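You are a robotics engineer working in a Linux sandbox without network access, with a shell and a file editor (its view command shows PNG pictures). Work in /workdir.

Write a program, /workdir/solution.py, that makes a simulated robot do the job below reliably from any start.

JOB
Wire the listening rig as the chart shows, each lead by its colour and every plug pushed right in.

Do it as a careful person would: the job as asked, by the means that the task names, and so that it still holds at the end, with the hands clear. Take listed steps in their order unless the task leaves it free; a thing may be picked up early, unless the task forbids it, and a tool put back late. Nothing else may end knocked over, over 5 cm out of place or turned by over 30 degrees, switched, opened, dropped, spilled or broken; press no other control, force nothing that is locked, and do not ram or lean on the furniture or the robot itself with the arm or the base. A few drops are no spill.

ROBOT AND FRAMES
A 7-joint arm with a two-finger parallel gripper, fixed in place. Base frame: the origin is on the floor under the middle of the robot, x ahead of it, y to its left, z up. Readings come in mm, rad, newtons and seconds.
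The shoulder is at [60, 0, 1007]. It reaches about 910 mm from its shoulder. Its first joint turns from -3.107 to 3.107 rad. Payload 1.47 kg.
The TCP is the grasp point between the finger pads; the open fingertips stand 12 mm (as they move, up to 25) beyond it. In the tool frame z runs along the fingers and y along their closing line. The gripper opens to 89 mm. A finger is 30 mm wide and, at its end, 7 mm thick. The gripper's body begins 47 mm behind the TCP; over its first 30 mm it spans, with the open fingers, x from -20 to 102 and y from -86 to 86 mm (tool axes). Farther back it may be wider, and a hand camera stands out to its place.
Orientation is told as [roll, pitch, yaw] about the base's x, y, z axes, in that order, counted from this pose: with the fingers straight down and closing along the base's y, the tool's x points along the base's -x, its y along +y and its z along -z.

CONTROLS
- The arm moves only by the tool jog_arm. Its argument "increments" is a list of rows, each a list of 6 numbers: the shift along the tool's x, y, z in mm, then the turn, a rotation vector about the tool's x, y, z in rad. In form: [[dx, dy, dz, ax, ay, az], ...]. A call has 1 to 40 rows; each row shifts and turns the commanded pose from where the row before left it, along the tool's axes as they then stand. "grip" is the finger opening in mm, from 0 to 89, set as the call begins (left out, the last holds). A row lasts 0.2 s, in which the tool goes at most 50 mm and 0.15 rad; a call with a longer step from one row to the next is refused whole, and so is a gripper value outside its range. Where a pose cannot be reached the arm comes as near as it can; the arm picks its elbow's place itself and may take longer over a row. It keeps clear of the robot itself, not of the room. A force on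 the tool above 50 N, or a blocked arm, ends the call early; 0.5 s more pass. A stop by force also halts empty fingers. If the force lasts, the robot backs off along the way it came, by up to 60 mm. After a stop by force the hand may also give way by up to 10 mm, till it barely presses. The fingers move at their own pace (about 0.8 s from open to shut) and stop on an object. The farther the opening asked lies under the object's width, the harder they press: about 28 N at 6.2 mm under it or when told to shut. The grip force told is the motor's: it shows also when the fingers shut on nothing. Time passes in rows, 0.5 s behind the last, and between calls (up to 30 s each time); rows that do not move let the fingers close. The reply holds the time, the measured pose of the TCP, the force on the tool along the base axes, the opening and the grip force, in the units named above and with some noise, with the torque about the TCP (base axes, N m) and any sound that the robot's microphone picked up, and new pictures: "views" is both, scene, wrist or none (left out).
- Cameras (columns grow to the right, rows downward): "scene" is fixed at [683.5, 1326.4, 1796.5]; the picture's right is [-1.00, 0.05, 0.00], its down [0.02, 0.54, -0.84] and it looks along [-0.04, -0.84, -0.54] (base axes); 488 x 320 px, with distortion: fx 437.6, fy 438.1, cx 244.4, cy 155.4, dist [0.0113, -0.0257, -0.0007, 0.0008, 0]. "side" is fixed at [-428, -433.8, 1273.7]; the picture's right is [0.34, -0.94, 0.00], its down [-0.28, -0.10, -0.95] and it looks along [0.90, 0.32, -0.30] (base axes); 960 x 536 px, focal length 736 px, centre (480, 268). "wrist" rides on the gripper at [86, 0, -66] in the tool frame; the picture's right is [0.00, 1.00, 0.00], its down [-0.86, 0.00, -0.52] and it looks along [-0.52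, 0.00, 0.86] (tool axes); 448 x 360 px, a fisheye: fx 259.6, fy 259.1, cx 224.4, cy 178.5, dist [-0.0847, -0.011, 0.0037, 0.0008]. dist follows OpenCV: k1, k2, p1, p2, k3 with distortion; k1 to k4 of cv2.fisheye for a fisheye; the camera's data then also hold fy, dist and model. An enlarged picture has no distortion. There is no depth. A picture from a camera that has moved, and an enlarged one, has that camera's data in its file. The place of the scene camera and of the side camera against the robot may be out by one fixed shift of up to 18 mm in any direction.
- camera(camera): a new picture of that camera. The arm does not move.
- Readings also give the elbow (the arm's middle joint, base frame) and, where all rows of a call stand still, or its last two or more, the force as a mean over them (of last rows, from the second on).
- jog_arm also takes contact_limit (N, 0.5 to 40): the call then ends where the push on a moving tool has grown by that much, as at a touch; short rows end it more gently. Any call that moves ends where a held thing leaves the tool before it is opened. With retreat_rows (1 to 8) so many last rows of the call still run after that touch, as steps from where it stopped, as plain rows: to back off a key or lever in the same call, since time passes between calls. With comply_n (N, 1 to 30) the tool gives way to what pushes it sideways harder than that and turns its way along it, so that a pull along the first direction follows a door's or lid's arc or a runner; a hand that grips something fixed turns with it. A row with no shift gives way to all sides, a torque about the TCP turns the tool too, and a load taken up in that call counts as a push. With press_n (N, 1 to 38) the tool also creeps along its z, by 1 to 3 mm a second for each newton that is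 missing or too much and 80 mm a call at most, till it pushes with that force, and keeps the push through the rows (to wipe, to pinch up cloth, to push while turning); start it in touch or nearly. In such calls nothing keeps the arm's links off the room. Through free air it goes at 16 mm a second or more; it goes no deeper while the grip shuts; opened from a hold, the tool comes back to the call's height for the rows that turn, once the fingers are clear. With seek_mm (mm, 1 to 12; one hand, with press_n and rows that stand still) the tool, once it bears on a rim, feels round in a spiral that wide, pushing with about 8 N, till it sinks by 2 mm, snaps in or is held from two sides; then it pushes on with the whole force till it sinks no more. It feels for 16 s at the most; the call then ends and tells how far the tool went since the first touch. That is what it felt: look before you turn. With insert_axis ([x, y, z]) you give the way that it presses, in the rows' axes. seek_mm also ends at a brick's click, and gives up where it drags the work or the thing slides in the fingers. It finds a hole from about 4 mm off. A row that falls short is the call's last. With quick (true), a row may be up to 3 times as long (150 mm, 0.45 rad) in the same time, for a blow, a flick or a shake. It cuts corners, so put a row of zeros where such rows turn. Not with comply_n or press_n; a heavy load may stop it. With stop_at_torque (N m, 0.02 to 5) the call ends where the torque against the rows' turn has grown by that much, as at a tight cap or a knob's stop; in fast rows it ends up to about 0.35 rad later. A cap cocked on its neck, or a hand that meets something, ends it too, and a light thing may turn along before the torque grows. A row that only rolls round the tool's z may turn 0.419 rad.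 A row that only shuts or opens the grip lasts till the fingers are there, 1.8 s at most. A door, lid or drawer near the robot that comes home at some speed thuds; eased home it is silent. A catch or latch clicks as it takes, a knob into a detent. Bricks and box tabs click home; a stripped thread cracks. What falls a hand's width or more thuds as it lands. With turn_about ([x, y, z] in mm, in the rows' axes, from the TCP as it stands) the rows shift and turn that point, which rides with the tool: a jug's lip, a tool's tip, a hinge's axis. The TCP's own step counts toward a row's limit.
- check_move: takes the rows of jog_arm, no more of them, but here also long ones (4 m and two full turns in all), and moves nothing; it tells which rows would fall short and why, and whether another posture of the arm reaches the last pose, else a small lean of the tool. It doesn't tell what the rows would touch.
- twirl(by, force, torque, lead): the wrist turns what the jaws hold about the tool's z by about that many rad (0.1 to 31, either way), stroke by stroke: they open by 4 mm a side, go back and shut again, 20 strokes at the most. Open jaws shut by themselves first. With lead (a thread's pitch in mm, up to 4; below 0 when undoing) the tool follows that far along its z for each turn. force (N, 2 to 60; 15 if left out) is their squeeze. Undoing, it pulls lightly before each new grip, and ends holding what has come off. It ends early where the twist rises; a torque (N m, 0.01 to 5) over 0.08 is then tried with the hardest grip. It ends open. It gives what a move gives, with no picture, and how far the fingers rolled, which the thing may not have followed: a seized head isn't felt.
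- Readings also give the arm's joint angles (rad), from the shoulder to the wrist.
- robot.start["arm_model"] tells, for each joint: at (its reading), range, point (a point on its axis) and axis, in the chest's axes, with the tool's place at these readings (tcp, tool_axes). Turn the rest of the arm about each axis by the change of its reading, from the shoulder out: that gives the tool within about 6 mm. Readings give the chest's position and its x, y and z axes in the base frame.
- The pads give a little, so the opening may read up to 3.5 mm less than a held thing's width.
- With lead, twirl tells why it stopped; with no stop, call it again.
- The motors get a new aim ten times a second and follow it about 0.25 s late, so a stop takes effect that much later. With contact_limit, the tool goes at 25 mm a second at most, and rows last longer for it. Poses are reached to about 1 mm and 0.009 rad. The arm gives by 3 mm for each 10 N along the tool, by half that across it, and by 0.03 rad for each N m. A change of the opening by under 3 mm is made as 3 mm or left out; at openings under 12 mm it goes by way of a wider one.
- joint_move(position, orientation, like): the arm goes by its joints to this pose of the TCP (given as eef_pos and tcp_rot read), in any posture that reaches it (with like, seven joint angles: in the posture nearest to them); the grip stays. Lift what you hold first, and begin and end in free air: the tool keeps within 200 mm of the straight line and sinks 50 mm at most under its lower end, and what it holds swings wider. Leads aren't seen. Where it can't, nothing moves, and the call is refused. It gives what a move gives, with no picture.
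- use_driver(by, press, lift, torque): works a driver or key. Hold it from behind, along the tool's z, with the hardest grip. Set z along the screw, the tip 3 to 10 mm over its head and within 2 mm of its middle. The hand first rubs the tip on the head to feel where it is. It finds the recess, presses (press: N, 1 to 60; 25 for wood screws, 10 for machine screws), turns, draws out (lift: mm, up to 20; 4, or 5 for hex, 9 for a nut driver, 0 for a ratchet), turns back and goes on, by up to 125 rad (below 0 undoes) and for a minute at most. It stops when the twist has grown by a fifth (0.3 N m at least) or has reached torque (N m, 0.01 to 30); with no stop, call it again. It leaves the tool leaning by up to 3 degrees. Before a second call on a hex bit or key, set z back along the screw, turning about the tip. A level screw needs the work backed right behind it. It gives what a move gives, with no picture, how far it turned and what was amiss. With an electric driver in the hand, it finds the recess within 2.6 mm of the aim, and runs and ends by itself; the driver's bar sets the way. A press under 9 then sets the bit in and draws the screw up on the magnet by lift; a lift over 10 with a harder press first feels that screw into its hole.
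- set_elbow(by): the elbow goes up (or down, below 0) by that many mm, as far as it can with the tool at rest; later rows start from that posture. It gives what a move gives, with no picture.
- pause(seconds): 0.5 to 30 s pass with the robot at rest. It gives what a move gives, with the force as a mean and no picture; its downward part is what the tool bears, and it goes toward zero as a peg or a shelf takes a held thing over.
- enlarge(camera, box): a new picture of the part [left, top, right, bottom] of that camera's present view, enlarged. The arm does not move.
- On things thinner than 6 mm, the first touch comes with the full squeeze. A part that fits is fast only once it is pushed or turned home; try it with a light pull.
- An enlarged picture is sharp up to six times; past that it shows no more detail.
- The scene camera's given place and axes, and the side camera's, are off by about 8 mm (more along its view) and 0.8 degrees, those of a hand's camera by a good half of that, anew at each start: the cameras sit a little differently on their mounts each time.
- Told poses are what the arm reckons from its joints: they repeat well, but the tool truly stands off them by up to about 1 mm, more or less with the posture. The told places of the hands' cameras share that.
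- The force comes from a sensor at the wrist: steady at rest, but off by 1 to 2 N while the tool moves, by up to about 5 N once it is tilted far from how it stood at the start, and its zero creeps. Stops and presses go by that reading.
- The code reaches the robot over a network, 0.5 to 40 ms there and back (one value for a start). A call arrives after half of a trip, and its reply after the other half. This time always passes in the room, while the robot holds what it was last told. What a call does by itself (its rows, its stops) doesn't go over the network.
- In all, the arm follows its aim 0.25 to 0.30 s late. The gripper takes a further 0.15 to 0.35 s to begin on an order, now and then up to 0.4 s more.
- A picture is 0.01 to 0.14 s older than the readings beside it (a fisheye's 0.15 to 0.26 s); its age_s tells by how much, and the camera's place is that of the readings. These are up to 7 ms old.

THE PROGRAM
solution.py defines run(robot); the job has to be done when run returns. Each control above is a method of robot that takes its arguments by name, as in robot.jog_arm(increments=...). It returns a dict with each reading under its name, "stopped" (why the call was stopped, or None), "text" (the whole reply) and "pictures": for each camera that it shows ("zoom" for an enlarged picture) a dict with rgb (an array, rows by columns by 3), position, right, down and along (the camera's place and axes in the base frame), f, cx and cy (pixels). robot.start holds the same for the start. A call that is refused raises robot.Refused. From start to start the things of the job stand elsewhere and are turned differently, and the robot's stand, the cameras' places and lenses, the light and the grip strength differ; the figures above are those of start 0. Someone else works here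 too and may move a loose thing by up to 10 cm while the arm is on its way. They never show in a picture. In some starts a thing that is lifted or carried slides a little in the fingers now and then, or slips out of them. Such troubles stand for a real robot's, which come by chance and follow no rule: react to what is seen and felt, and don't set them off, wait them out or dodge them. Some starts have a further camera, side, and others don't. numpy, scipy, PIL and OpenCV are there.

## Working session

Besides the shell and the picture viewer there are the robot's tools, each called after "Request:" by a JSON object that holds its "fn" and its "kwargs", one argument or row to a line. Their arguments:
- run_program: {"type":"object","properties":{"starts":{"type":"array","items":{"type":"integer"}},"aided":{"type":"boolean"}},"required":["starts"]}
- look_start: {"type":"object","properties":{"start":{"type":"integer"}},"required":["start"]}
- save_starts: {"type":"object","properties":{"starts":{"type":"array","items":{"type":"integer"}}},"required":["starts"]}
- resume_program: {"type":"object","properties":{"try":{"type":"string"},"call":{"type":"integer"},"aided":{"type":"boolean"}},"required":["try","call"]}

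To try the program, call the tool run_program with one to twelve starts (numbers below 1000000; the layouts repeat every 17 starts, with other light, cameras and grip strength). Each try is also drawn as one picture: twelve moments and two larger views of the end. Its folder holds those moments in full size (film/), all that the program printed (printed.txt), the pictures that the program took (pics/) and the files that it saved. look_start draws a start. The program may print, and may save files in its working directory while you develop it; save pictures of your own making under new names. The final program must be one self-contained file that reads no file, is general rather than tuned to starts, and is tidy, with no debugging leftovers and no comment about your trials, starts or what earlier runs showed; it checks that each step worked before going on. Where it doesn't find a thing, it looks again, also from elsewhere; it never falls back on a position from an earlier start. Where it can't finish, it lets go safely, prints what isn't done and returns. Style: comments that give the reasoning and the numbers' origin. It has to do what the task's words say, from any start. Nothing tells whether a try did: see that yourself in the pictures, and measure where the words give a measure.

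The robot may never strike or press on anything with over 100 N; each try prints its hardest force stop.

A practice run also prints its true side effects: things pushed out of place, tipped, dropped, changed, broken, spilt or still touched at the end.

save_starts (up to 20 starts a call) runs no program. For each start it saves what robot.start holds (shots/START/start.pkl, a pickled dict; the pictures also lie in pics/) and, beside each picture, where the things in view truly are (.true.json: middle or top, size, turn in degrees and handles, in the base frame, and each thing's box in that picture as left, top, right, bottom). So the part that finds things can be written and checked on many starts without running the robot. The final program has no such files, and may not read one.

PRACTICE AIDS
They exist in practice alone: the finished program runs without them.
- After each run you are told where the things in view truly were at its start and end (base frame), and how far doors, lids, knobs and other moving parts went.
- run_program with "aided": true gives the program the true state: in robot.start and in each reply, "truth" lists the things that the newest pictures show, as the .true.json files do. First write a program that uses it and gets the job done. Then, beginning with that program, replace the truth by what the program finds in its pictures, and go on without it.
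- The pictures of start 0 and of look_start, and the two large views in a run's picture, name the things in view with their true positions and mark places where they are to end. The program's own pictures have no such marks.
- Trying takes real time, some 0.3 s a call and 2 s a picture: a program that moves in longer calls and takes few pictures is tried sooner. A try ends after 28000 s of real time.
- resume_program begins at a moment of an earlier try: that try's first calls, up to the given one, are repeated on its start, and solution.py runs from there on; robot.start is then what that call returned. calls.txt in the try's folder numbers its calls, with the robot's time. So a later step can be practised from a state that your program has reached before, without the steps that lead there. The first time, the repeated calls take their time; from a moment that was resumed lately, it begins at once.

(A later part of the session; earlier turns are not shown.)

```bash
cd /workdir; for s in 0 4004 8; do echo "== $s"; grep -vE "survey|push|nut|held" runs/018_start$s/out.txt | cut -c1-110 | sed 's/Setback with the //' | head -52; done
```

```text
== 0
mount [ 0.4 -2.6 -3.7] {'red': (1, 2), 'blue': (3, 6), 'yellow': (4, 5)}
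yellow 4
 close y[ 68 -75  9]0,-0 0.0 1.0
  touch 0.2 [-0.7  0.1  0.3]
  DROP 2 0.6 [ 142.1 -107.8   84.8] 0.0 27
yellow lead: the fingers have no firm hold of the plug (opening 0.0 mm).
yellow 4
 close y[148 -75 10]-6,-0 0.0 1.0
  touch 1.8 [-0.6  0.1  0.2]
yellow 5
 close y[ 46 -107  7]58,-1 0.0 1.0
  touch 0.2 [-0.4  0.1  0.1]
  DROP 2 0.6 [ 184.6 -114.1   85. ] 0.0 89
yellow lead: the fingers have no firm hold of the plug (opening 0.0 mm).
yellow 5
 close y[107 -47  8]20,0 0.0 0.9
  touch 14.7 [-0.6 -0.1  1.1]
yellow lead: the fingers can't get down beside the plug.
yellow 5
  touch 0.4 [-0.1  0.   0.1]
  cord [ 130.7 -110.2   25. ] 18.3 3.6 [ 136.5 -100.     7.4]
  drawn [ 137.3 -155.1   47. ] 3.6 [-0.2 -0.6 -0.3]
yellow 5
 close y[117 -86  8]25,1 0.0 0.9
  touch 8.6 [-0.5  0.  -0.1]
yellow lead: the fingers can't get down beside the plug.
yellow 5
  touch 0.6 [-0.2  0.   0.3]
  cord [ 146.2 -147.5   25. ] 21.6 3.2 [ 137.7 -118.9    7.4]
  drawn [ 138.  -172.6   46.5] 3.2 [ 0.2 -0.4 -0.4]
yellow 5
 close y[ 132 -139  8]46,-0 0.0 1.0
  touch 0.2 [-0.2  0.2 -0.2]
blue 6
 close b[239 -73  8]-0,-0 0.0 1.0
  touch -1.0 [-0.6 -0.1  0. ]
  DROP 2 1.0 [ 347.7 -100.5   85.8] 0.0 210
blue lead: the fingers have no firm hold of the plug (opening 0.0 mm).
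blue 6
 close b[343 -78  9]-8,-0 0.0 1.0
  touch 0.9 [-0.8  0.1  0.2]
blue 3
 close b[373 -77  8]43,-0 0.0 1.0
  touch -1.3 [-0.6  0.1 -0.3]
red 1
 close r[ 98 -78  9]2,-0 0.0 1.0
  touch 0.8 [-0.9 -0.1  0.5]
  DROP 2 0.9 [  57.5 -102.4   85.1] 0.0 321
red lead: the fingers have no firm hold of the plug (opening 0.0 mm).
red 1
 close r[ 52 -68  7]6,-1 0.0 1.0
  touch -0.5 [-0.9  0.1  0.2]
== 4004
mount [  8.4  -4.5 -15.8] {'red': (1, 2), 'blue': (3, 6), 'yellow': (4, 5)}
yellow 4
 close y[ 68 -74  8]-0,-1 0.0 1.0
  touch 1.3 [0.1 0.1 1.1]
yellow 5
 close y[ 43 -107  6]59,-1 0.0 0.9
  touch 0.8 [-0.1  0.1  0.7]
  DROP 2 0.8 [ 227.4 -104.7   84.9] 0.0 69
yellow lead: the fingers have no firm hold of the plug (opening 0.0 mm).
yellow 5
 close y[204 -50 11]-5,7 0.0 0.3
yellow lead: the plug is hidden or has moved.
yellow 5
  touch 6.0 [0.1 0.4 2.6]
  cord [ 213.  -168.3   25. ] 85.4 0.0 [ 149.7 -100.     7.4]
yellow lead: the fingers missed the cord.
yellow 5
 close y[ 136 -114  9]38,-1 0.0 1.0
  touch 1.5 [0.1 0.1 1. ]
blue 6
 close b[237 -73  9]0,-0 0.0 1.0
  touch 1.2 [-0.3  0.   1.5]
  DROP 3 0.7 [ 346.7 -100.    65.8] 0.0 158
blue lead: the fingers have no firm hold of the plug (opening 0.0 mm).
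blue 6
 close b[340 -77 10]-3,-1 0.0 1.0
  touch 1.8 [0.1 0.2 1.1]
blue 3
 close b[373 -75  8]43,-1 0.0 1.0
  touch 0.6 [-1.9  0.   4. ]
red 1
 close r[106 -73  7]2,-1 0.0 1.0
  touch 0.7 [-0.8  0.   1.2]
red 2
 close r[181 -82  8]-44,-5 0.0 0.8
  touch 15.2 [ 1.7 -0.8  2.6]
red lead: the fingers can't get down beside the plug.
red 2
  touch 1.3 [-0.2 -0.3  0.9]
  cord [ 132.9 -128.1   25. ] -43.1 3.1 [ 126.4 -110.8    7.4]
  drawn [ 127.  -166.5   46.4] 3.1 [ 0.6 -0.2  0.3]
red 2
 close r[ 148 -130  9]-48,-0 0.0 1.0
  touch 1.2 [-0.1 -0.3  1.3]
Done: all plugs are home as the chart shows.
== 8
mount [ 3.4  2.3 -4. ] {'red': (1, 2), 'blue': (3, 6), 'yellow': (4, 5)}
yellow 4
 close y[ 69 -76  7]0,-1 0.0 1.0
  touch -0.2 [-0.1  0.2  0.8]
  DROP 4 0.9 [201.7 -67.4  55.1] 0.0 30
yellow lead: the fingers have no firm hold of the plug (opening 0.0 mm).
yellow 4
 close y[204 -45  9]-1,-1 0.0 1.0
  touch 14.5 [-0.4  0.8  1.1]
yellow lead: the fingers can't get down beside the plug.
yellow 4
  touch 14.3 [-0.1 -0.3  0.3]
  cord [ 202.3 -121.1   25. ] 3.7 0.0 [ 147.3 -100.     7.4]
yellow lead: the fingers missed the cord.
yellow 4
 close y[204 -45  8]-1,-1 0.0 1.0
  touch 13.3 [-0.7 -0.5  1.2]
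yellow lead: the fingers can't get down beside the plug.
yellow 4
  touch 14.0 [-0.2 -0.6  0.4]
  cord [ 203.3 -119.9   25. ] 4.7 0.0 [ 148.  -100.     7.4]
yellow lead: the fingers missed the cord.
yellow 4
 close y[205 -45  7]-1,-1 0.0 1.0
  touch 10.8 [-0.2 -0.3  0.9]
yellow lead: the fingers can't get down beside the plug.
yellow 4
  touch 10.6 [ 0.  -0.6  0.6]
  cord [ 202.7 -119.9   25. ] 4.2 0.0 [ 148.  -121.     7.4]
yellow lead: the fingers missed the cord.
yellow 4
 close y[204 -45  8]-1,-1 0.0 1.0
  touch 9.7 [-0.4 -0.2  0.5]
yellow lead: the fingers can't get down beside the plug.
yellow 4
  touch 3.8 [-0.4 -0.1  0.5]
  cord [ 201.  -112.2   25. ] 2.0 2.8 [ 146.4 -138.2    7.4]
  drawn [ 146.4 -191.7   46.2] 2.8 [-0.5 -0.2 -0.1]
yellow 4
 close y[ 147 -126  7]3,-1 0.0 1.0
  touch -1.2 [-0.7  0.2  0.5]
blue 6
 close b[240 -74  7]0,-0 0.0 1.0
  touch -1.4 [-0.6 -0.2  0.4]
  DROP 3 0.7 [347.9 -98.8  63.8] 0.0 196
blue lead: the fingers have no firm hold of the plug (opening 0.0 mm).
blue 6
 close b[338 -75  7]-2,-0 0.0 1.0
  touch -1.5 [-0.8 -0.7  0.9]
blue 3
 close b[378 -79 12]43,-4 0.0 1.0
  touch -1.0 [-0.6 -0.1  0.8]
```

```bash
cd /workdir && wc -l src/*.py && cat src/a_head.py && cat src/d_job.py
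```

```text
  105 src/a_head.py
  472 src/b_vision.py
   97 src/c_arm.py
  419 src/d_job.py
 1093 total
"""Wire the listening rig as its chart shows.

The hand camera finds the rig by its socket nuts, reads the chart and finds the
loose plugs.  Each plug is taken from above with the hand leaning back, is lined
up with its socket in a close picture, and is pushed home by feel.

Lengths are in mm, forces in N and angles in rad, in the base frame unless said
otherwise.
"""
import itertools

import cv2
import numpy as np
from scipy.ndimage import map_coordinates
from scipy.optimize import least_squares
from scipy.spatial.transform import Rotation

UP = np.array([0.0, 0.0, 1.0])
DEG = np.pi / 180

# The rig, measured by triangulation with the hand camera.  Its sockets stand in
# one level row, in the order in which the chart draws them.
SOCKET_NAMES = ("amplifier AUX", "amplifier OUT", "crossover IN", "crossover LOW",
                "crossover HIGH", "tweeter IN", "woofer IN")
SOCKET_PLACES = np.array([0.0, 50.0, 108.0, 154.0, 200.0, 263.0, 348.0])
SOCKETS = range(len(SOCKET_PLACES))
MIDDLE = SOCKET_PLACES[-1] / 2
SOCKET_HEIGHT = 34.0           # over the board on which the leads lie
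BOX_HEIGHT = 140.0             # of the woofer, the tallest box
NUT_FLATS, NUT_BORE = 15.6, 8.6

# A plug, measured likewise: stations along its axis, counted from the middle of
# pin and grip together.  The grip is an eight-sided prism with a chamfered back,
# behind which a black sleeve leads into the cord.
PIN_TIP, GRIP_FRONT, GRIP_MIDDLE, GRIP_BACK, SLEEVE_FOOT, SLEEVE_END = 34.5, 4.6, -15.0, -31.0, -35.0, -49.0
GRIP_RADIUS, SLEEVE_RADIUS, CORD_RADIUS = 7.4, 4.5, 2.0
PIN_LENGTH = PIN_TIP - GRIP_FRONT

# Hues as (log red/green, log green/blue), counted from the hue of the board's
# wood, so that the camera's colour cast drops out.  Sampled from pictures.
COLOURS = ("red", "blue", "yellow")
LEAD_HUES = [(0.66, -0.22), (-0.55, -0.80), (0.03, 0.56)]
GREY_HUE = (-0.22, -0.32)
OTHER_HUES = [(0.0, 0.0), GREY_HUE, (0.36, 0.28), (0.24, -0.02)]  # wood, grey and the two brown boxes
WOOD_HUE = np.array([0.22, 0.29])  # under neutral light; replaced once the board is seen

# The hand.  The fingertip is the middle of the end edge that the camera sees, in
# the tool's axes with the fingers wide open, measured in pictures.
FINGERTIP = np.array([16.4, 47.7, 9.0])
FINGER_END, FINGER_WIDTH, FINGER_THICKNESS = 25.0, 30.0, 7.0    # as stated; the end's place when nearly shut
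MOUNT_SPREAD = np.array([6.0] * 3 + [0.45 * DEG] * 3)           # the hand camera's stated error
WIDE_OPEN = 89.0
AJAR = 26.0                    # 5 mm of room on either side of a plug, yet slim enough between two
CORD_OPENING = 14.0            # the same room on either side of a cord
# Leaning back by this much, the hand clears the boxes in front and its camera
# clears the board behind, and the camera looks along the pin between the fingers.
LEAN = 18 * DEG
TOUCH_HEIGHT = FINGER_END * np.cos(LEAN) + FINGERTIP[0] * np.sin(LEAN)  # of the TCP as the fingers touch down
GRASP_RISE = TOUCH_HEIGHT + 1.5 - GRIP_RADIUS   # of the TCP over the axis of a held plug
GRASP_STATION = -24.0          # under the TCP; the pads then lie on the grip, short of its front
CARRY_HEIGHT = 85.0            # of the TCP; a held plug then passes 13 mm over the seated ones
CLEAR_HEIGHT = BOX_HEIGHT + FINGER_END + 10     # of the TCP; from here up the hand can meet nothing
MOST_YAW = 75 * DEG            # of the hand against the rig; farther round, the wrist nears its limit

# Places of the TCP (along, inward, height) from which the hand camera sees all of the board.
VANTAGES = ((MIDDLE, -190, 250), (MIDDLE, -200, 340), (MIDDLE - 85, -190, 300), (MIDDLE + 85, -190, 300))

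STAND_OFF = 6.0                # of the pin's tip before the push: three times the error of a picture
# Turns (nose up, nose left; degrees) with which a pin that has caught is worked free.
WIGGLE = [(1, 0), (1, 0), (-2, 1), (0, -2), (-1, 1), (-1, 0), (2, 0), (0, 0)]
PUSH_LIMIT = 20.0              # a plug takes 9 to 16 N; the rig itself slides at about 25 N
ATTEMPTS = 10                  # for a lead: two that are needed, and the rest for mishaps

TABLE_HEIGHT = 750.0           # an ordinary table; only steers the first look


class Setback(Exception):
    """A step did not work; the hand lets go, looks again and tries anew."""


class GiveUp(Exception):
    """The job can't go on."""


def unit(v):
    return v / np.linalg.norm(v)


def level(heading):
    """The horizontal unit vector with this heading."""
    return np.array([np.cos(heading), np.sin(heading), 0.0])


def heading_of(v):
    return np.arctan2(v[1], v[0])


def wrap(angle):
    return (angle + np.pi) % (2 * np.pi) - np.pi


def turn(vector):
    return Rotation.from_rotvec(vector).as_matrix()


# ---------------------------------------------------------------- the job

def dbg(*a):  #DBG
    print(*[np.round(x, 1) if isinstance(x, (np.ndarray, float, tuple)) else x for x in a])  #DBG


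class Wiring:
    """The job, with what is known about the rig, the chart and the plugs."""

    def __init__(self, robot):
        self.hand = Hand(robot)
        self.wood = WOOD_HUE
        self.rig = self.board = None
        self.chart = {}                                 # colour: its two sockets
        self.loose = []                                 # plugs seen lying on the board
        self.standing = {}                              # socket: the plug seen standing in it
        self.home = set()                               # sockets in which a plug was felt to go home
        self.open_views = [self.hand.first_view]        # pictures that show the open fingers
        self.taken_at = None                            # the hand's pose as it took the plug it holds
        self.hemmed_in = None                           # the place of a plug that could not be taken

    def show(self, plug):  #DBG
        return f"{plug.colour[0]}{np.round(self.rig.local(plug.middle)).astype(int)}{wrap(plug.heading - self.rig.heading) / DEG:.0f},{plug.rise / DEG:.0f} {getattr(plug, 'score', 0):.1f}".replace('  ', ' ')  #DBG

    # -------- looking

    def likely_places(self):
        """Where the start's pictures show leads on wood; then places all over the reach."""
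        for picture in self.hand.robot.start["pictures"].values():
            view = View(picture)
            spots = lead_spots(view)
            if len(spots) > 20:
                place = view.at_height(np.median(spots, axis=0), TABLE_HEIGHT)
                if 300 < np.linalg.norm(place[:2]) < 850:
                    yield place
        for azimuth in (0, -35, 35, -70, 70):
            yield 550 * level(azimuth * DEG) + TABLE_HEIGHT * UP

    def find_rig(self):
        """Find the leads from above, and the sockets at which their plugs point."""
        for place in self.likely_places():
            heading = heading_of(place) - 0.5           # turned this way, the wrist is off its limit
            if not self.hand.swing(place - 80 * level(heading) + 330 * UP, leaning(heading, 0)):
                continue
            self.open_views.append(self.hand.picture())
            plugs = find_plugs(self.open_views[-1], place, heading, self.wood)
            groups = [[p for p in plugs if p.axis @ plug.axis > np.cos(15 * DEG)] for plug in plugs]
            group = max(groups, key=len, default=[])
            if len(group) >= 3:
                inward = unit(sum(plug.axis for plug in group))
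                middle = np.mean([plug.tip for plug in group], axis=0) + 40 * inward + SOCKET_HEIGHT * UP
                guess = Rig(middle, heading_of(inward))
                self.rig = Rig(middle - MIDDLE * guess.along, guess.heading)
                if any(self.look_from(vantage, height_spread=40.0) for vantage in VANTAGES):
                    return
        raise GiveUp("the rig was not found")

    def read_chart(self):
        """Read the chart, which stands behind the rig, from over the leads."""
        hand, rig = self.hand, self.rig
        for aside, lean, radius in ((0, 45, 260), (0, 45, 400), (-100, 50, 330), (100, 50, 330)):
            hand.move(rig.point(MIDDLE + aside, -170, 400), leaning(rig.heading, lean * DEG), still=1)
            self.open_views.append(hand.picture())
            self.chart = read_chart(hand.close_up(rig.point(MIDDLE + aside, 240, 230), radius), rig) or {}
            if self.chart:
                return
        raise GiveUp("the chart could not be read")

    def calibrate(self):
        """Find the hand camera's true place; each further look gives the fingers a new background."""
        for vantage in VANTAGES:
            if calibrate_mount(self.open_views, self.hand.first_place):
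                return
            self.look_from(vantage, height_spread=40.0)
        print("The hand camera could not be calibrated; going on with its stated place.")

    def look_from(self, vantage, height_spread):
        """Find the rig and the plugs from one place; False if the rig is not to be seen."""
        hand, guess = self.hand, self.rig
        hand.move(guess.point(*vantage), leaning(guess.heading, 10 * DEG), still=1, grip=WIDE_OPEN)
        wide = hand.picture()
        self.open_views.append(wide)
        nuts, raised = [], []
        for aside in (-135, 135):                       # two close-ups cover the row, with 100 mm to spare
            middle = guess.point(vantage[0] + aside, 0, SOCKET_HEIGHT)
            view = hand.close_up(middle, 0.6 * vantage[2])
            nuts += [view.ray(pixel) for pixel in find_nuts(view, guess, middle, 170, 110, 0.7)[:8]]
            raised += find_raised_plugs(view, middle, guess, self.wood) if self.chart else []
        marks = [(ray, SOCKETS) for ray in nuts]
        marks += [(unit(p.station(GRIP_FRONT) - wide.place), self.chart[p.colour]) for p in raised]
        rig = fit_rig(wide.place, marks, guess, height_spread)
        if rig is None:
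            return False
        self.rig = rig
        bare, _ = wide.patch(rig.point(MIDDLE, -130, 0), rig.along, rig.inward, 170, 110, 2.0)
        self.wood = np.median(hues(bare), axis=(0, 1))
        self.board = Board(wide, rig, self.wood)
        self.standing = {socket: plug for plug in raised for socket in self.chart[plug.colour]
                         if abs((plug.tip - rig.socket(socket)) @ rig.along) < 4
                         and -8 < self.gap(plug) < PIN_LENGTH - 3}
        # A socket has no plug right in it, whatever was felt, if its nut or a gap shows.
        self.home -= {socket for socket in SOCKETS for ray in nuts
                      if np.linalg.norm(np.cross(rig.socket(socket) - wide.place, ray)) < 2.5}
        self.home -= {socket for socket, plug in self.standing.items() if self.gap(plug) > 4}
        # A plug in a socket would also pass for one that lies farther along the line of sight.
        self.loose = [plug for plug in find_plugs(wide, rig.point(MIDDLE, -110, GRIP_RADIUS), rig.heading, self.wood)
                      if rig.local(plug.grip)[1] < -5 and all(
                          np.linalg.norm(np.cross(other.grip - wide.place, unit(plug.grip - wide.place))) > 10
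                          or other.colour != plug.colour for other in self.standing.values())]
        dbg(' survey', len(PX.log), rig.origin, rig.heading / DEG, len(marks), self.home, {k: round(float(self.gap(p)), 1) for k, p in self.standing.items()}, *[self.show(p) for p in self.loose])  #DBG
        return True

    def survey(self, colours, height_spread=1.0):
        """Find everything anew, as it may have moved; look from elsewhere while plugs of `colours` are missing."""
        found = False
        for vantage in VANTAGES:
            if self.look_from(vantage, height_spread):
                found = True
                if all(len(self.lying(colour)) == len(self.empty(colour)) for colour in colours):
                    return
        if not found:
            raise GiveUp("the rig is no longer to be seen")

    def gap(self, plug):
        """How far the plug's grip stands off the panel."""
        return -self.rig.local(plug.station(GRIP_FRONT))[1]

    def empty(self, colour):
        """This lead's sockets that have no plug in them, from left to right."""
        return [s for s in sorted(self.chart[colour]) if s not in self.home and s not in self.standing]

    def lying(self, colour):
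        """This lead's loose plugs, from left to right; any beyond their number are the least clear, and false."""
        plugs = [plug for plug in self.loose if plug.colour == colour][:len(self.empty(colour))]
        return sorted(plugs, key=lambda plug: plug.grip @ self.rig.along)

    def look_closely(self, plug):
        """Bring the hand over a plug, ready to take it, and return the plug's exact pose."""
        self.hover(plug.station(GRASP_STATION) + 75 * UP, leaning(plug.heading, LEAN), AJAR)
        plug, share = fit_plug(self.hand.close_up(plug.grip, 45), plug, self.wood, [5, 5, 3, 10 * DEG, 5 * DEG])
        dbg(' close', self.show(plug), share)  #DBG
        if share < 0.5:
            raise Setback("the plug is hidden or has moved")
        return plug

    def look_at_held(self, colour):
        """The held plug's pose, and the picture, which also shows what lies ahead of the pin."""
        hand = self.hand
        heading = heading_of(hand.axes[:, 1]) - np.pi / 2
        middle = hand.place + hand.axes @ leaning(0, LEAN).T @ [-GRASP_STATION, 0, -GRASP_RISE]
        guess = Plug(colour, middle, heading, np.arcsin(hand.axes[:, 2] @ level(heading)) - LEAN)
        view = hand.close_up(guess.station(-5), 36)
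        # The pads leave the plug free to slide and to tip only within their own plane.
        plug, share = fit_plug(view, guess, self.wood, [2.5, 0.5, 2.5, 0.5 * DEG, 8 * DEG], held=True)
        dbg('  held', (plug.grip - guess.grip) @ guess.frame.T, (plug.heading - guess.heading) / DEG, (plug.rise - guess.rise) / DEG, share, hand.opening)  #DBG
        if share < 0.5 or abs(plug.rise) > 12 * DEG:
            raise Setback("the plug lies badly in the fingers")
        return plug, view

    # -------- taking and carrying a plug

    def at_height(self, place, height):
        """The place over `place` at this height over the board."""
        return place + (self.rig.board + height - place[2]) * UP

    def hover(self, place, axes, opening):
        """Go fast to a safe height, then down to `place` by feel."""
        if not (self.hand.move(self.at_height(place, CLEAR_HEIGHT), axes, grip=opening)
                and self.hand.move(place, step=10, still=1, contact_limit=6)):
            raise Setback("the hand can't get over the plug")

    def touch_down(self, spot):
        """Feel down to the board, which the TCP should meet at `spot`; tell by how much it fell short."""
        if self.hand.move(spot + 6 * UP, step=5, contact_limit=4):
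            self.hand.move(spot - 7 * UP, step=1, contact_limit=3)      # 7: beyond a survey's error
        dbg('  touch', self.hand.place[2] - spot[2], self.hand.force)  #DBG
        return self.hand.place[2] - spot[2]

    def pick(self, plug):
        """Take a plug off the board and lift it."""
        hand = self.hand
        if abs(wrap(plug.heading - self.rig.heading)) > MOST_YAW:
            raise Setback("the plug lies crosswise")
        plug = self.look_closely(plug)
        spot = self.at_height(plug.station(GRASP_STATION), TOUCH_HEIGHT)
        hand.move(spot + 45 * UP, leaning(plug.heading, LEAN), step=10, still=1, contact_limit=6)
        if self.touch_down(spot) > GRIP_RADIUS:
            raise Setback("the fingers can't get down beside the plug")
        hand.move(hand.aim + 1.5 * UP)
        self.taken_at = hand.aim, hand.aim_axes
        hand.set_opening(0)
        self.check_hold()
        # Drawn back first, the pin comes out from under a cord that lies over it.
        self.carry(hand.aim - 20 * level(plug.heading) + 6 * UP)
        self.carry(self.at_height(hand.aim, CARRY_HEIGHT))

    def check_hold(self):
        """The grip is 15 mm over its flats and 16 over its edges; less, and it is slipping out."""
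        if not 14 < self.hand.opening < 17.5:
            raise Setback(f"the fingers have no firm hold of the plug (opening {self.hand.opening} mm)")

    def carry(self, place, axes=None, still=0):
        """Move the held plug; the cord pulls with 2 N or so, much more means that it has snagged."""
        arrived = self.hand.move(place, axes, step=10, still=still, contact_limit=8)
        if not arrived:  #DBG
            dbg('  stop', np.array(self.rig.local(self.hand.place)), self.hand.force, self.hand.told.split('\n')[-1][:60])  #DBG
        self.check_hold()
        if not arrived:
            raise Setback("the plug's way is blocked")

    def let_go(self):
        """Open and rise, by feel: a cord that caught on a finger would drag the rig along."""
        hand = self.hand
        self.taken_at = None
        if hand.place[2] < self.rig.board + CLEAR_HEIGHT - 5:
            hand.set_opening(AJAR)
            hand.move(hand.aim + 30 * UP - 9 * self.rig.inward, step=10, contact_limit=8)
            hand.move(self.at_height(hand.aim, CLEAR_HEIGHT), step=10, contact_limit=8)

    def recover(self):
        """Lay a plug that is still held back where it was taken, and free the hand."""
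        hand = self.hand
        if self.taken_at and hand.opening > 2 * CORD_RADIUS and np.linalg.norm(hand.place - self.taken_at[0]) > 5:
            place, axes = self.taken_at
            if np.linalg.norm((hand.place - place)[:2]) > 30:
                hand.move(self.at_height(hand.aim, CARRY_HEIGHT), step=10, contact_limit=8)
            hand.move(place + (hand.aim[2] - place[2]) * UP, axes, step=10, contact_limit=8)
            hand.move(hand.aim + (place[2] - hand.aim[2]) * UP, step=5, contact_limit=3)
        self.let_go()

    def draw_out(self, plug):
        """Pull a plug that the fingers can't get at to a clear place, by its cord."""
        hand, rig = self.hand, self.rig
        hold = self.board.cord_hold(plug)
        if hold is None:
            raise Setback("the plug's cord is hidden")
        spot, heading = self.at_height(hold[0], FINGER_END), hold[1]
        # The fingers hold a cord either way round; the wrist has more room to the right.
        yaw = wrap(heading - rig.heading)
        first_yaw = (yaw + 115 * DEG) % np.pi - 115 * DEG
        last_yaw = np.clip(first_yaw - yaw, -115 * DEG, 65 * DEG)
        self.hover(spot + 50 * UP, leaning(rig.heading + first_yaw, 0), CORD_OPENING)
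        self.touch_down(spot)
        hand.move(hand.aim + 1.0 * UP)                  # what the arm gave under the touch
        hand.set_opening(0)
        dbg('  cord', np.array(rig.local(spot)), yaw / DEG, hand.opening, np.array(rig.local(self.board.clear_place(plug))))  #DBG
        if hand.opening < 1:
            raise Setback("the fingers missed the cord")
        # The plug trails the fingers: first out from among its neighbours, then over their cords.
        trail = np.linalg.norm(hold[0] - plug.grip)
        goal = self.board.clear_place(plug) - trail * level(heading + last_yaw - first_yaw)
        if hand.move(hand.aim - 25 * level(heading) + 15 * UP, step=5, contact_limit=4):
            hand.move(self.at_height(goal, FINGER_END + 0.4 * trail), leaning(rig.heading + last_yaw, 0),
                      step=5, contact_limit=4)
        dbg('  drawn', np.array(rig.local(hand.place)), hand.opening, hand.force)  #DBG
        hand.move(self.at_height(hand.aim, FINGER_END + 3), step=5, contact_limit=3)
        self.let_go()

    # -------- plugging in

    def line_up(self, colour, socket):
        """Bring the held plug onto the socket's axis, its tip `STAND_OFF` before the mouth."""
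        hand, rig = self.hand, self.rig
        # With the tip 40 mm away, the socket's nut shows just over it.
        stand = rig.socket(socket) + (GRASP_STATION - PIN_TIP - 40) * rig.inward + GRASP_RISE * UP
        self.carry(self.at_height(stand, CARRY_HEIGHT), leaning(rig.heading, LEAN))
        self.carry(stand, still=1)
        plug, view = self.look_at_held(colour)
        mouth = rig.socket(socket)
        nuts = find_nuts(view, rig, mouth, 8, 8, 0.25)
        if nuts:
            # The picture gives the line of sight; the place along it is the survey's.
            ray = view.ray(nuts[0])
            mouth = view.place + ray * (ray @ (mouth - view.place))
        dbg('  nut', len(nuts), np.array(rig.local(mouth)) - rig.local(rig.socket(socket)), 'shift', (mouth - plug.tip) @ np.array([rig.along, rig.inward, UP]).T)  #DBG
        # The pin starts a degree high, since the wrist gives that much under the push.
        levelling = turn(rig.along * np.clip(DEG - plug.rise, -8 * DEG, 8 * DEG))
        place = mouth - STAND_OFF * rig.inward + levelling @ (hand.place - plug.tip)
        self.carry(place, levelling @ hand.aim_axes, still=2)

    def push(self, depth, rest):
        """Push the held plug on from this depth of its pin; True once it has snapped home.

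        `rest` holds the force and torque read with the hand free.  The hand yields to side
        forces and to torques about the pin, or the pin would bind at twice the force.
        """
        hand, inward = self.hand, self.rig.inward
        mouth = hand.place - depth * inward             # the TCP's place with the tip at the mouth
        push, side, twist, stalls, sought, snapped = 0.0, np.zeros(3), np.zeros(3), 0, False, False
        trace = []  #DBG
        while stalls < len(WIGGLE) and depth < PIN_LENGTH + 10:     # the rig may give way a little
            step = 2.5 if push < 8 else 1.5 if push < PUSH_LIMIT - 2 else 0.0
            rotation = np.clip(0.05 * twist, -0.01, 0.01) if push > 6 else np.zeros(3)
            if step == 0:
                rotation = (WIGGLE[stalls][0] * self.rig.along + WIGGLE[stalls][1] * UP) * DEG
                stalls += 1
            pin = hand.place + (PIN_TIP - GRASP_STATION - max(depth, 0) / 2) * inward - GRASP_RISE * UP
            # 0.3 mm/N is what the arm gives, so one step about cancels a side force.
            hand.move(pin + turn(rotation) @ (hand.aim - pin) + step * inward + 0.3 * side,
                      turn(rotation) @ hand.aim_axes, still=2)
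            force = hand.force - rest[0]
            depth, push = (hand.place - mouth) @ inward, -force @ inward
            side = force + push * inward
            twist = hand.torque - rest[1] - np.cross(pin - hand.place, force) / 1000
            twist -= inward * (twist @ inward)
            trace.append(f"{depth:.0f}:{push:.0f}" + "!" * ("snap" in hand.told))  #DBG
            if snapped or hand.opening < 12:            # one more step, onto the stop; or the hold is lost
                break
            snapped = "snap" in hand.told
            if depth < 4 and push > 6:                  # the pin has met the nut or the panel
                if sought:
                    break
                hand.feel_for_hole(inward)
                trace.append('seek')  #DBG
                depth, push, side, sought = (hand.place - mouth) @ inward, 0.0, np.zeros(3), True
        dbg('  push', ' '.join(trace), 'drift', (hand.place - mouth) @ np.array([self.rig.along, UP]).T, np.arcsin(hand.axes[:, 2] @ inward) / DEG)  #DBG
        hand.move(hand.place, still=1)                  # takes the load off
        if depth < 4:
            self.carry(mouth - 40 * inward)
            raise Setback("the pin missed the socket")
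        # A plug that sticks part way stays there: pulling it out would drag the rig along.
        self.let_go()
        return snapped

    def plug_in(self, plug, socket):
        """Take a loose plug and seat it; one that could not be taken before is drawn clear instead."""
        if self.hemmed_in is not None and np.linalg.norm(plug.grip - self.hemmed_in) < 25:
            self.hemmed_in = None
            return self.draw_out(plug)
        self.hemmed_in = plug.grip                      # until it is seen to come free
        self.pick(plug)
        self.line_up(plug.colour, socket)
        self.hemmed_in = None
        if not self.push(-STAND_OFF, (self.hand.force, self.hand.torque)):
            raise Setback("the plug stuck before it was home")
        self.home.add(socket)

    def push_again(self, socket):
        """Take a fresh grip on a plug that stands part way in its socket, and push it home."""
        hand, rig = self.hand, self.rig
        plug = self.look_closely(self.standing[socket])
        spot, depth = plug.station(GRASP_STATION) + GRASP_RISE * UP, PIN_LENGTH - self.gap(plug)
        hand.move(spot + 30 * UP, leaning(rig.heading, LEAN), step=10, contact_limit=6)
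        if not hand.move(spot, step=5, still=2, contact_limit=4):
            raise Setback("the fingers can't get down beside the plug")
        rest = hand.force, hand.torque
        hand.set_opening(0)
        self.check_hold()
        # A plug that was home already can't snap again; it shows no gap and doesn't yield.
        if not self.push(depth, rest) and self.gap(plug) > 1.5:
            raise Setback("the plug stuck before it was home")
        self.home.add(socket)

    # -------- the order of work

    def moves(self, colour):
        """(way, plug, socket) for this lead's loose plugs, the shortest way first.

        A seated lead hangs in a long loop, which would pin down any plug that still lies
        before its sockets.  Then its plugs change sides: crossed, the cord curls up short.
        """
        plugs, sockets = self.lying(colour), self.empty(colour)
        left, right = SOCKET_PLACES[sorted(self.chart[colour])] + [-AJAR, AJAR]
        if any(left < self.rig.local(plug.grip)[0] < right
               for other in COLOURS if other != colour for plug in self.lying(other)):
            sockets.reverse()
        pairs = zip(plugs, sockets) if len(plugs) == len(sockets) else itertools.product(plugs, sockets)
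        return sorted(((np.linalg.norm(plug.tip - self.rig.socket(socket)), plug, socket) for plug, socket in pairs),
                      key=lambda move: move[0])

    def advance(self, colour):
        """Take the next step with this lead."""
        for socket in self.chart[colour]:
            if socket in self.standing and socket not in self.home:
                dbg(colour, 'again', socket)  #DBG
                return self.push_again(socket)
        moves = self.moves(colour)
        if not moves:
            raise Setback("its loose plug is not to be seen")
        dbg(colour, moves[0][2])  #DBG
        self.plug_in(*moves[0][1:])

    def wire(self, colour):
        """Seat both plugs of a lead, and look after each step whether it worked."""
        for _ in range(ATTEMPTS):
            if self.home.issuperset(self.chart[colour]):
                return
            try:
                self.advance(colour)
            except Setback as setback:
                print(f"Setback with the {colour} lead: {setback}.")
                self.recover()
            self.survey([colour])

    def run(self):
        try:
            self.find_rig()
            self.read_chart()
            self.calibrate()
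            dbg('mount', self.hand.mount[:3], self.chart)  #DBG
            self.survey(COLOURS, height_spread=8.0)     # the calibration has shifted the rig
            # The lead with the longest way goes first, while no seated plugs are in its way.
            order = sorted(COLOURS, key=lambda colour: -sum(move[0] for move in self.moves(colour)))
            for colour in order * 2:                    # a lead that failed may be free by the second round
                self.wire(colour)
        except (GiveUp, self.hand.robot.Refused) as trouble:
            print(f"Giving up: {trouble}.")
            if self.rig:
                self.recover()
        undone = [f"{colour} plug into {SOCKET_NAMES[socket]}"
                  for colour, sockets in self.chart.items() for socket in sockets if socket not in self.home]
        if undone or not self.chart:
            print("Not done:", ", ".join(undone) or "any of the leads")
        else:
            print("Done: all plugs are home as the chart shows.")


def run(robot):
    Wiring(robot).run()
```

```bash
cd /workdir && cat src/c_arm.py && cat dev/build.py dev/drop.py dev/wrap.py
```

```text
# ---------------------------------------------------------------- the hand

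def leaning(heading, lean):
    """The tool's axes with the fingers pointing down and, by `lean`, toward `heading`."""
    ahead = level(heading)
    z = ahead * np.sin(lean) - UP * np.cos(lean)
    x = -ahead * np.cos(lean) - UP * np.sin(lean)
    return np.column_stack([x, np.cross(z, x), z])


class Hand:
    """The gripper with its camera, steered by poses in the base frame.

    `place` and `axes` are the measured pose; `aim` and `aim_axes` the commanded one,
    from which the robot counts its rows.
    """

    DOWN = np.diag([-1.0, 1.0, -1.0])                   # the tool's axes at zero roll, pitch and yaw

    def __init__(self, robot):
        self.robot, self.mount = robot, np.zeros(6)
        self.note(robot.start)
        self.aim, self.aim_axes = self.place, self.axes
        self.first_place = self.place
        self.first_view = View(robot.start["pictures"]["wrist"], self.axes, self.mount)

    def note(self, reply):
        self.place = np.array(reply["eef_pos"], float)
        self.axes = Rotation.from_euler("xyz", reply["tcp_rot"]).as_matrix() @ self.DOWN
        self.force = np.array(reply.get("mean force", reply["contact_force"]), float)
        self.opening, self.told = reply["grip_width"], reply["text"]
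        self.torque = np.array(reply["wrist_torque"], float)

    def rows(self, place, axes, step):
        """Rows for a straight way at `step` mm a row, and 0.12 rad at most (0.15 is the limit)."""
        rotation = Rotation.from_matrix(self.aim_axes.T @ axes).as_rotvec()
        count = int(max(np.linalg.norm(place - self.aim) / step, np.linalg.norm(rotation) / 0.12)) + 1
        count = min(count, 36)
        return [[*((place - self.aim) @ self.aim_axes @ turn(rotation * k / count) / count).tolist(),
                 *(rotation / count).tolist()] for k in range(count)]

    def move(self, place, axes=None, step=40.0, still=0, **options):
        """Go straight to a pose and wait `still` rows there; False if the way ended early."""
        axes = self.aim_axes if axes is None else axes
        reply = self.robot.jog_arm(increments=self.rows(place, axes, step) + [[0.0] * 6] * still, **options)
        self.note(reply)
        if "out of reach" in self.told:
            self.aim, self.aim_axes = self.place, self.axes
            return False
        if reply["stopped"]:                            # the robot's aim is as far along as the tool got
            way = place - self.aim
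            share = np.clip((self.place - self.aim) @ way / (way @ way + 1e-9), 0, 1)
            rotation = Rotation.from_matrix(self.aim_axes.T @ axes).as_rotvec()
            place, axes = self.aim + share * way, self.aim_axes @ turn(share * rotation)
            if np.linalg.norm(place - self.place) > 2:
                place, axes = self.place, self.axes
        self.aim, self.aim_axes = place, axes
        return not reply["stopped"]

    def set_opening(self, opening):
        """Four rows give the fingers time for their delay and their way."""
        return self.move(self.aim, still=4, grip=opening)

    def feel_for_hole(self, direction):
        """Let the robot feel round in a spiral for a hole that lies within 5 mm."""
        self.note(self.robot.jog_arm(increments=[[0.0] * 6] * 3, press_n=6, seek_mm=5,
                                     insert_axis=(direction @ self.aim_axes).tolist()))
        self.aim, self.aim_axes = self.place, self.axes

    def swing(self, place, axes):
        """Go by the joints, into a posture with the elbow up and the wrist off its limits; False if it can't."""
        azimuth = heading_of(place)
        # The last joint makes up for what the first turns too much or too little.
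        roll = wrap(azimuth - heading_of(-axes[:, 0]) - np.pi)
        posture = [azimuth, 0.0, 0.0, 1.8, 0.0, 1.3, float(np.clip(roll, -2.9, 2.9))]
        angles = Rotation.from_matrix(axes @ self.DOWN).as_euler("xyz")
        try:
            self.note(self.robot.joint_move(position=place.tolist(), orientation=angles.tolist(), like=posture))
        except self.robot.Refused:
            return False
        arrived = np.linalg.norm(self.place - place) < 5
        self.aim, self.aim_axes = (place, axes) if arrived else (self.place, self.axes)
        return arrived

    def picture(self):
        return View(self.robot.camera(camera="wrist")["pictures"]["wrist"], self.axes, self.mount)

    def close_up(self, middle, radius):
        """An enlarged picture of what lies within `radius` of the place `middle`."""
        view = self.first_view                          # the camera sits on the tool as it did then
        spot = self.first_place + view.tool @ self.axes.T @ (middle - self.place)
        half = min(view.focal[0] * np.arctan(radius / np.linalg.norm(spot - view.place)), 170)
        x, y = np.clip(view.project(spot), half, np.array(view.rgb.shape[1::-1]) - half)
        box = [round(v) for v in (x - half, y - half, x + half, y + half)]
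        return View(self.robot.enlarge(camera="wrist", box=box)["pictures"]["zoom"], self.axes, self.mount)


import sys,re
src=''.join(open(f'/workdir/src/{f}.py').read() for f in ('a_head','b_vision','c_arm','d_job'))
if 'final' in sys.argv:
    src='\n'.join(l for l in src.split('\n') if '#DBG' not in l)
    src=re.sub(r'\n{4,}','\n\n\n',src); src=re.sub(r'\n\n\n( +\S)',r'\n\n\1',src)
else:
    src+=open('/workdir/dev/wrap.py').read()
    for a in sys.argv[1:]: src+='\n'+(open(a).read() if a.endswith('.py') else a)+'\n'
open('/workdir/solution.py','w').write(src)
compile(src,'s','exec')
import zlib
_carry=Wiring.carry; _plug_in=Wiring.plug_in
DR={'done':set(),'at':None,'rng':None}
def plug_in(self,plug,socket,*a):
    if DR['rng'] is None: DR['rng']=np.random.default_rng(zlib.crc32(self.hand.first_view.rgb.tobytes())+SALT)
    DR['at']=None
    if socket not in DR['done'] and DR['rng'].random()<PROB:
        DR['at']=[DR['rng'].choice([2,2,2,3,3,4]),DR['rng'].uniform(0.15,1.0)]
    DR['done'].add(socket); DR['k']=0
    return _plug_in(self,plug,socket,*a)
def carry(self,place,axes=None,*a,**k):
    h=self.hand
    if DR['at'] and DR['k']==DR['at'][0]:
        f=DR['at'][1]; DR['at']=None
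        ax=h.aim_axes if axes is None else h.aim_axes@turn(f*Rotation.from_matrix(h.aim_axes.T@axes).as_rotvec())
        h.move(h.aim+f*(place-h.aim),ax,step=10,contact_limit=8)
        h.move(h.aim,still=4,grip=22); h.move(h.aim,still=4,grip=0)
        dbg('  DROP',DR['k'],f,np.array(self.rig.local(h.place)),h.opening,len(PX.log))
        self.check_hold()
    DR['k']=DR.get('k',0)+1
    return _carry(self,place,axes,*a,**k)
Wiring.carry=carry; Wiring.plug_in=plug_in


import pickle, traceback, io, contextlib
np.set_printoptions(suppress=True, linewidth=200)
class Proxy:
    def __init__(s, robot): s.r = robot; s.start = robot.start; s.Refused = robot.Refused; s.log = [('start', {}, robot.start)]
    def __getattr__(s, name):
        def call(**k):
            r = getattr(s.r, name)(**k); s.log.append((name, k, r)); return r
        return call
_run = run
def run(robot):
    global PX
    PX = Proxy(robot); out = io.StringIO()
    try:
        with contextlib.redirect_stdout(out): _run(PX)
    except Exception: out.write(traceback.format_exc())
    pickle.dump(PX.log, open('log.pkl', 'wb')); open('out.txt', 'w').write(out.getvalue())
    L = out.getvalue().split('\n')
    print('\n'.join(l[:150] for l in L if l[:1] not in ' ' and not l.startswith(('red', 'blue', 'yellow', 'mount')))[-260:])
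```

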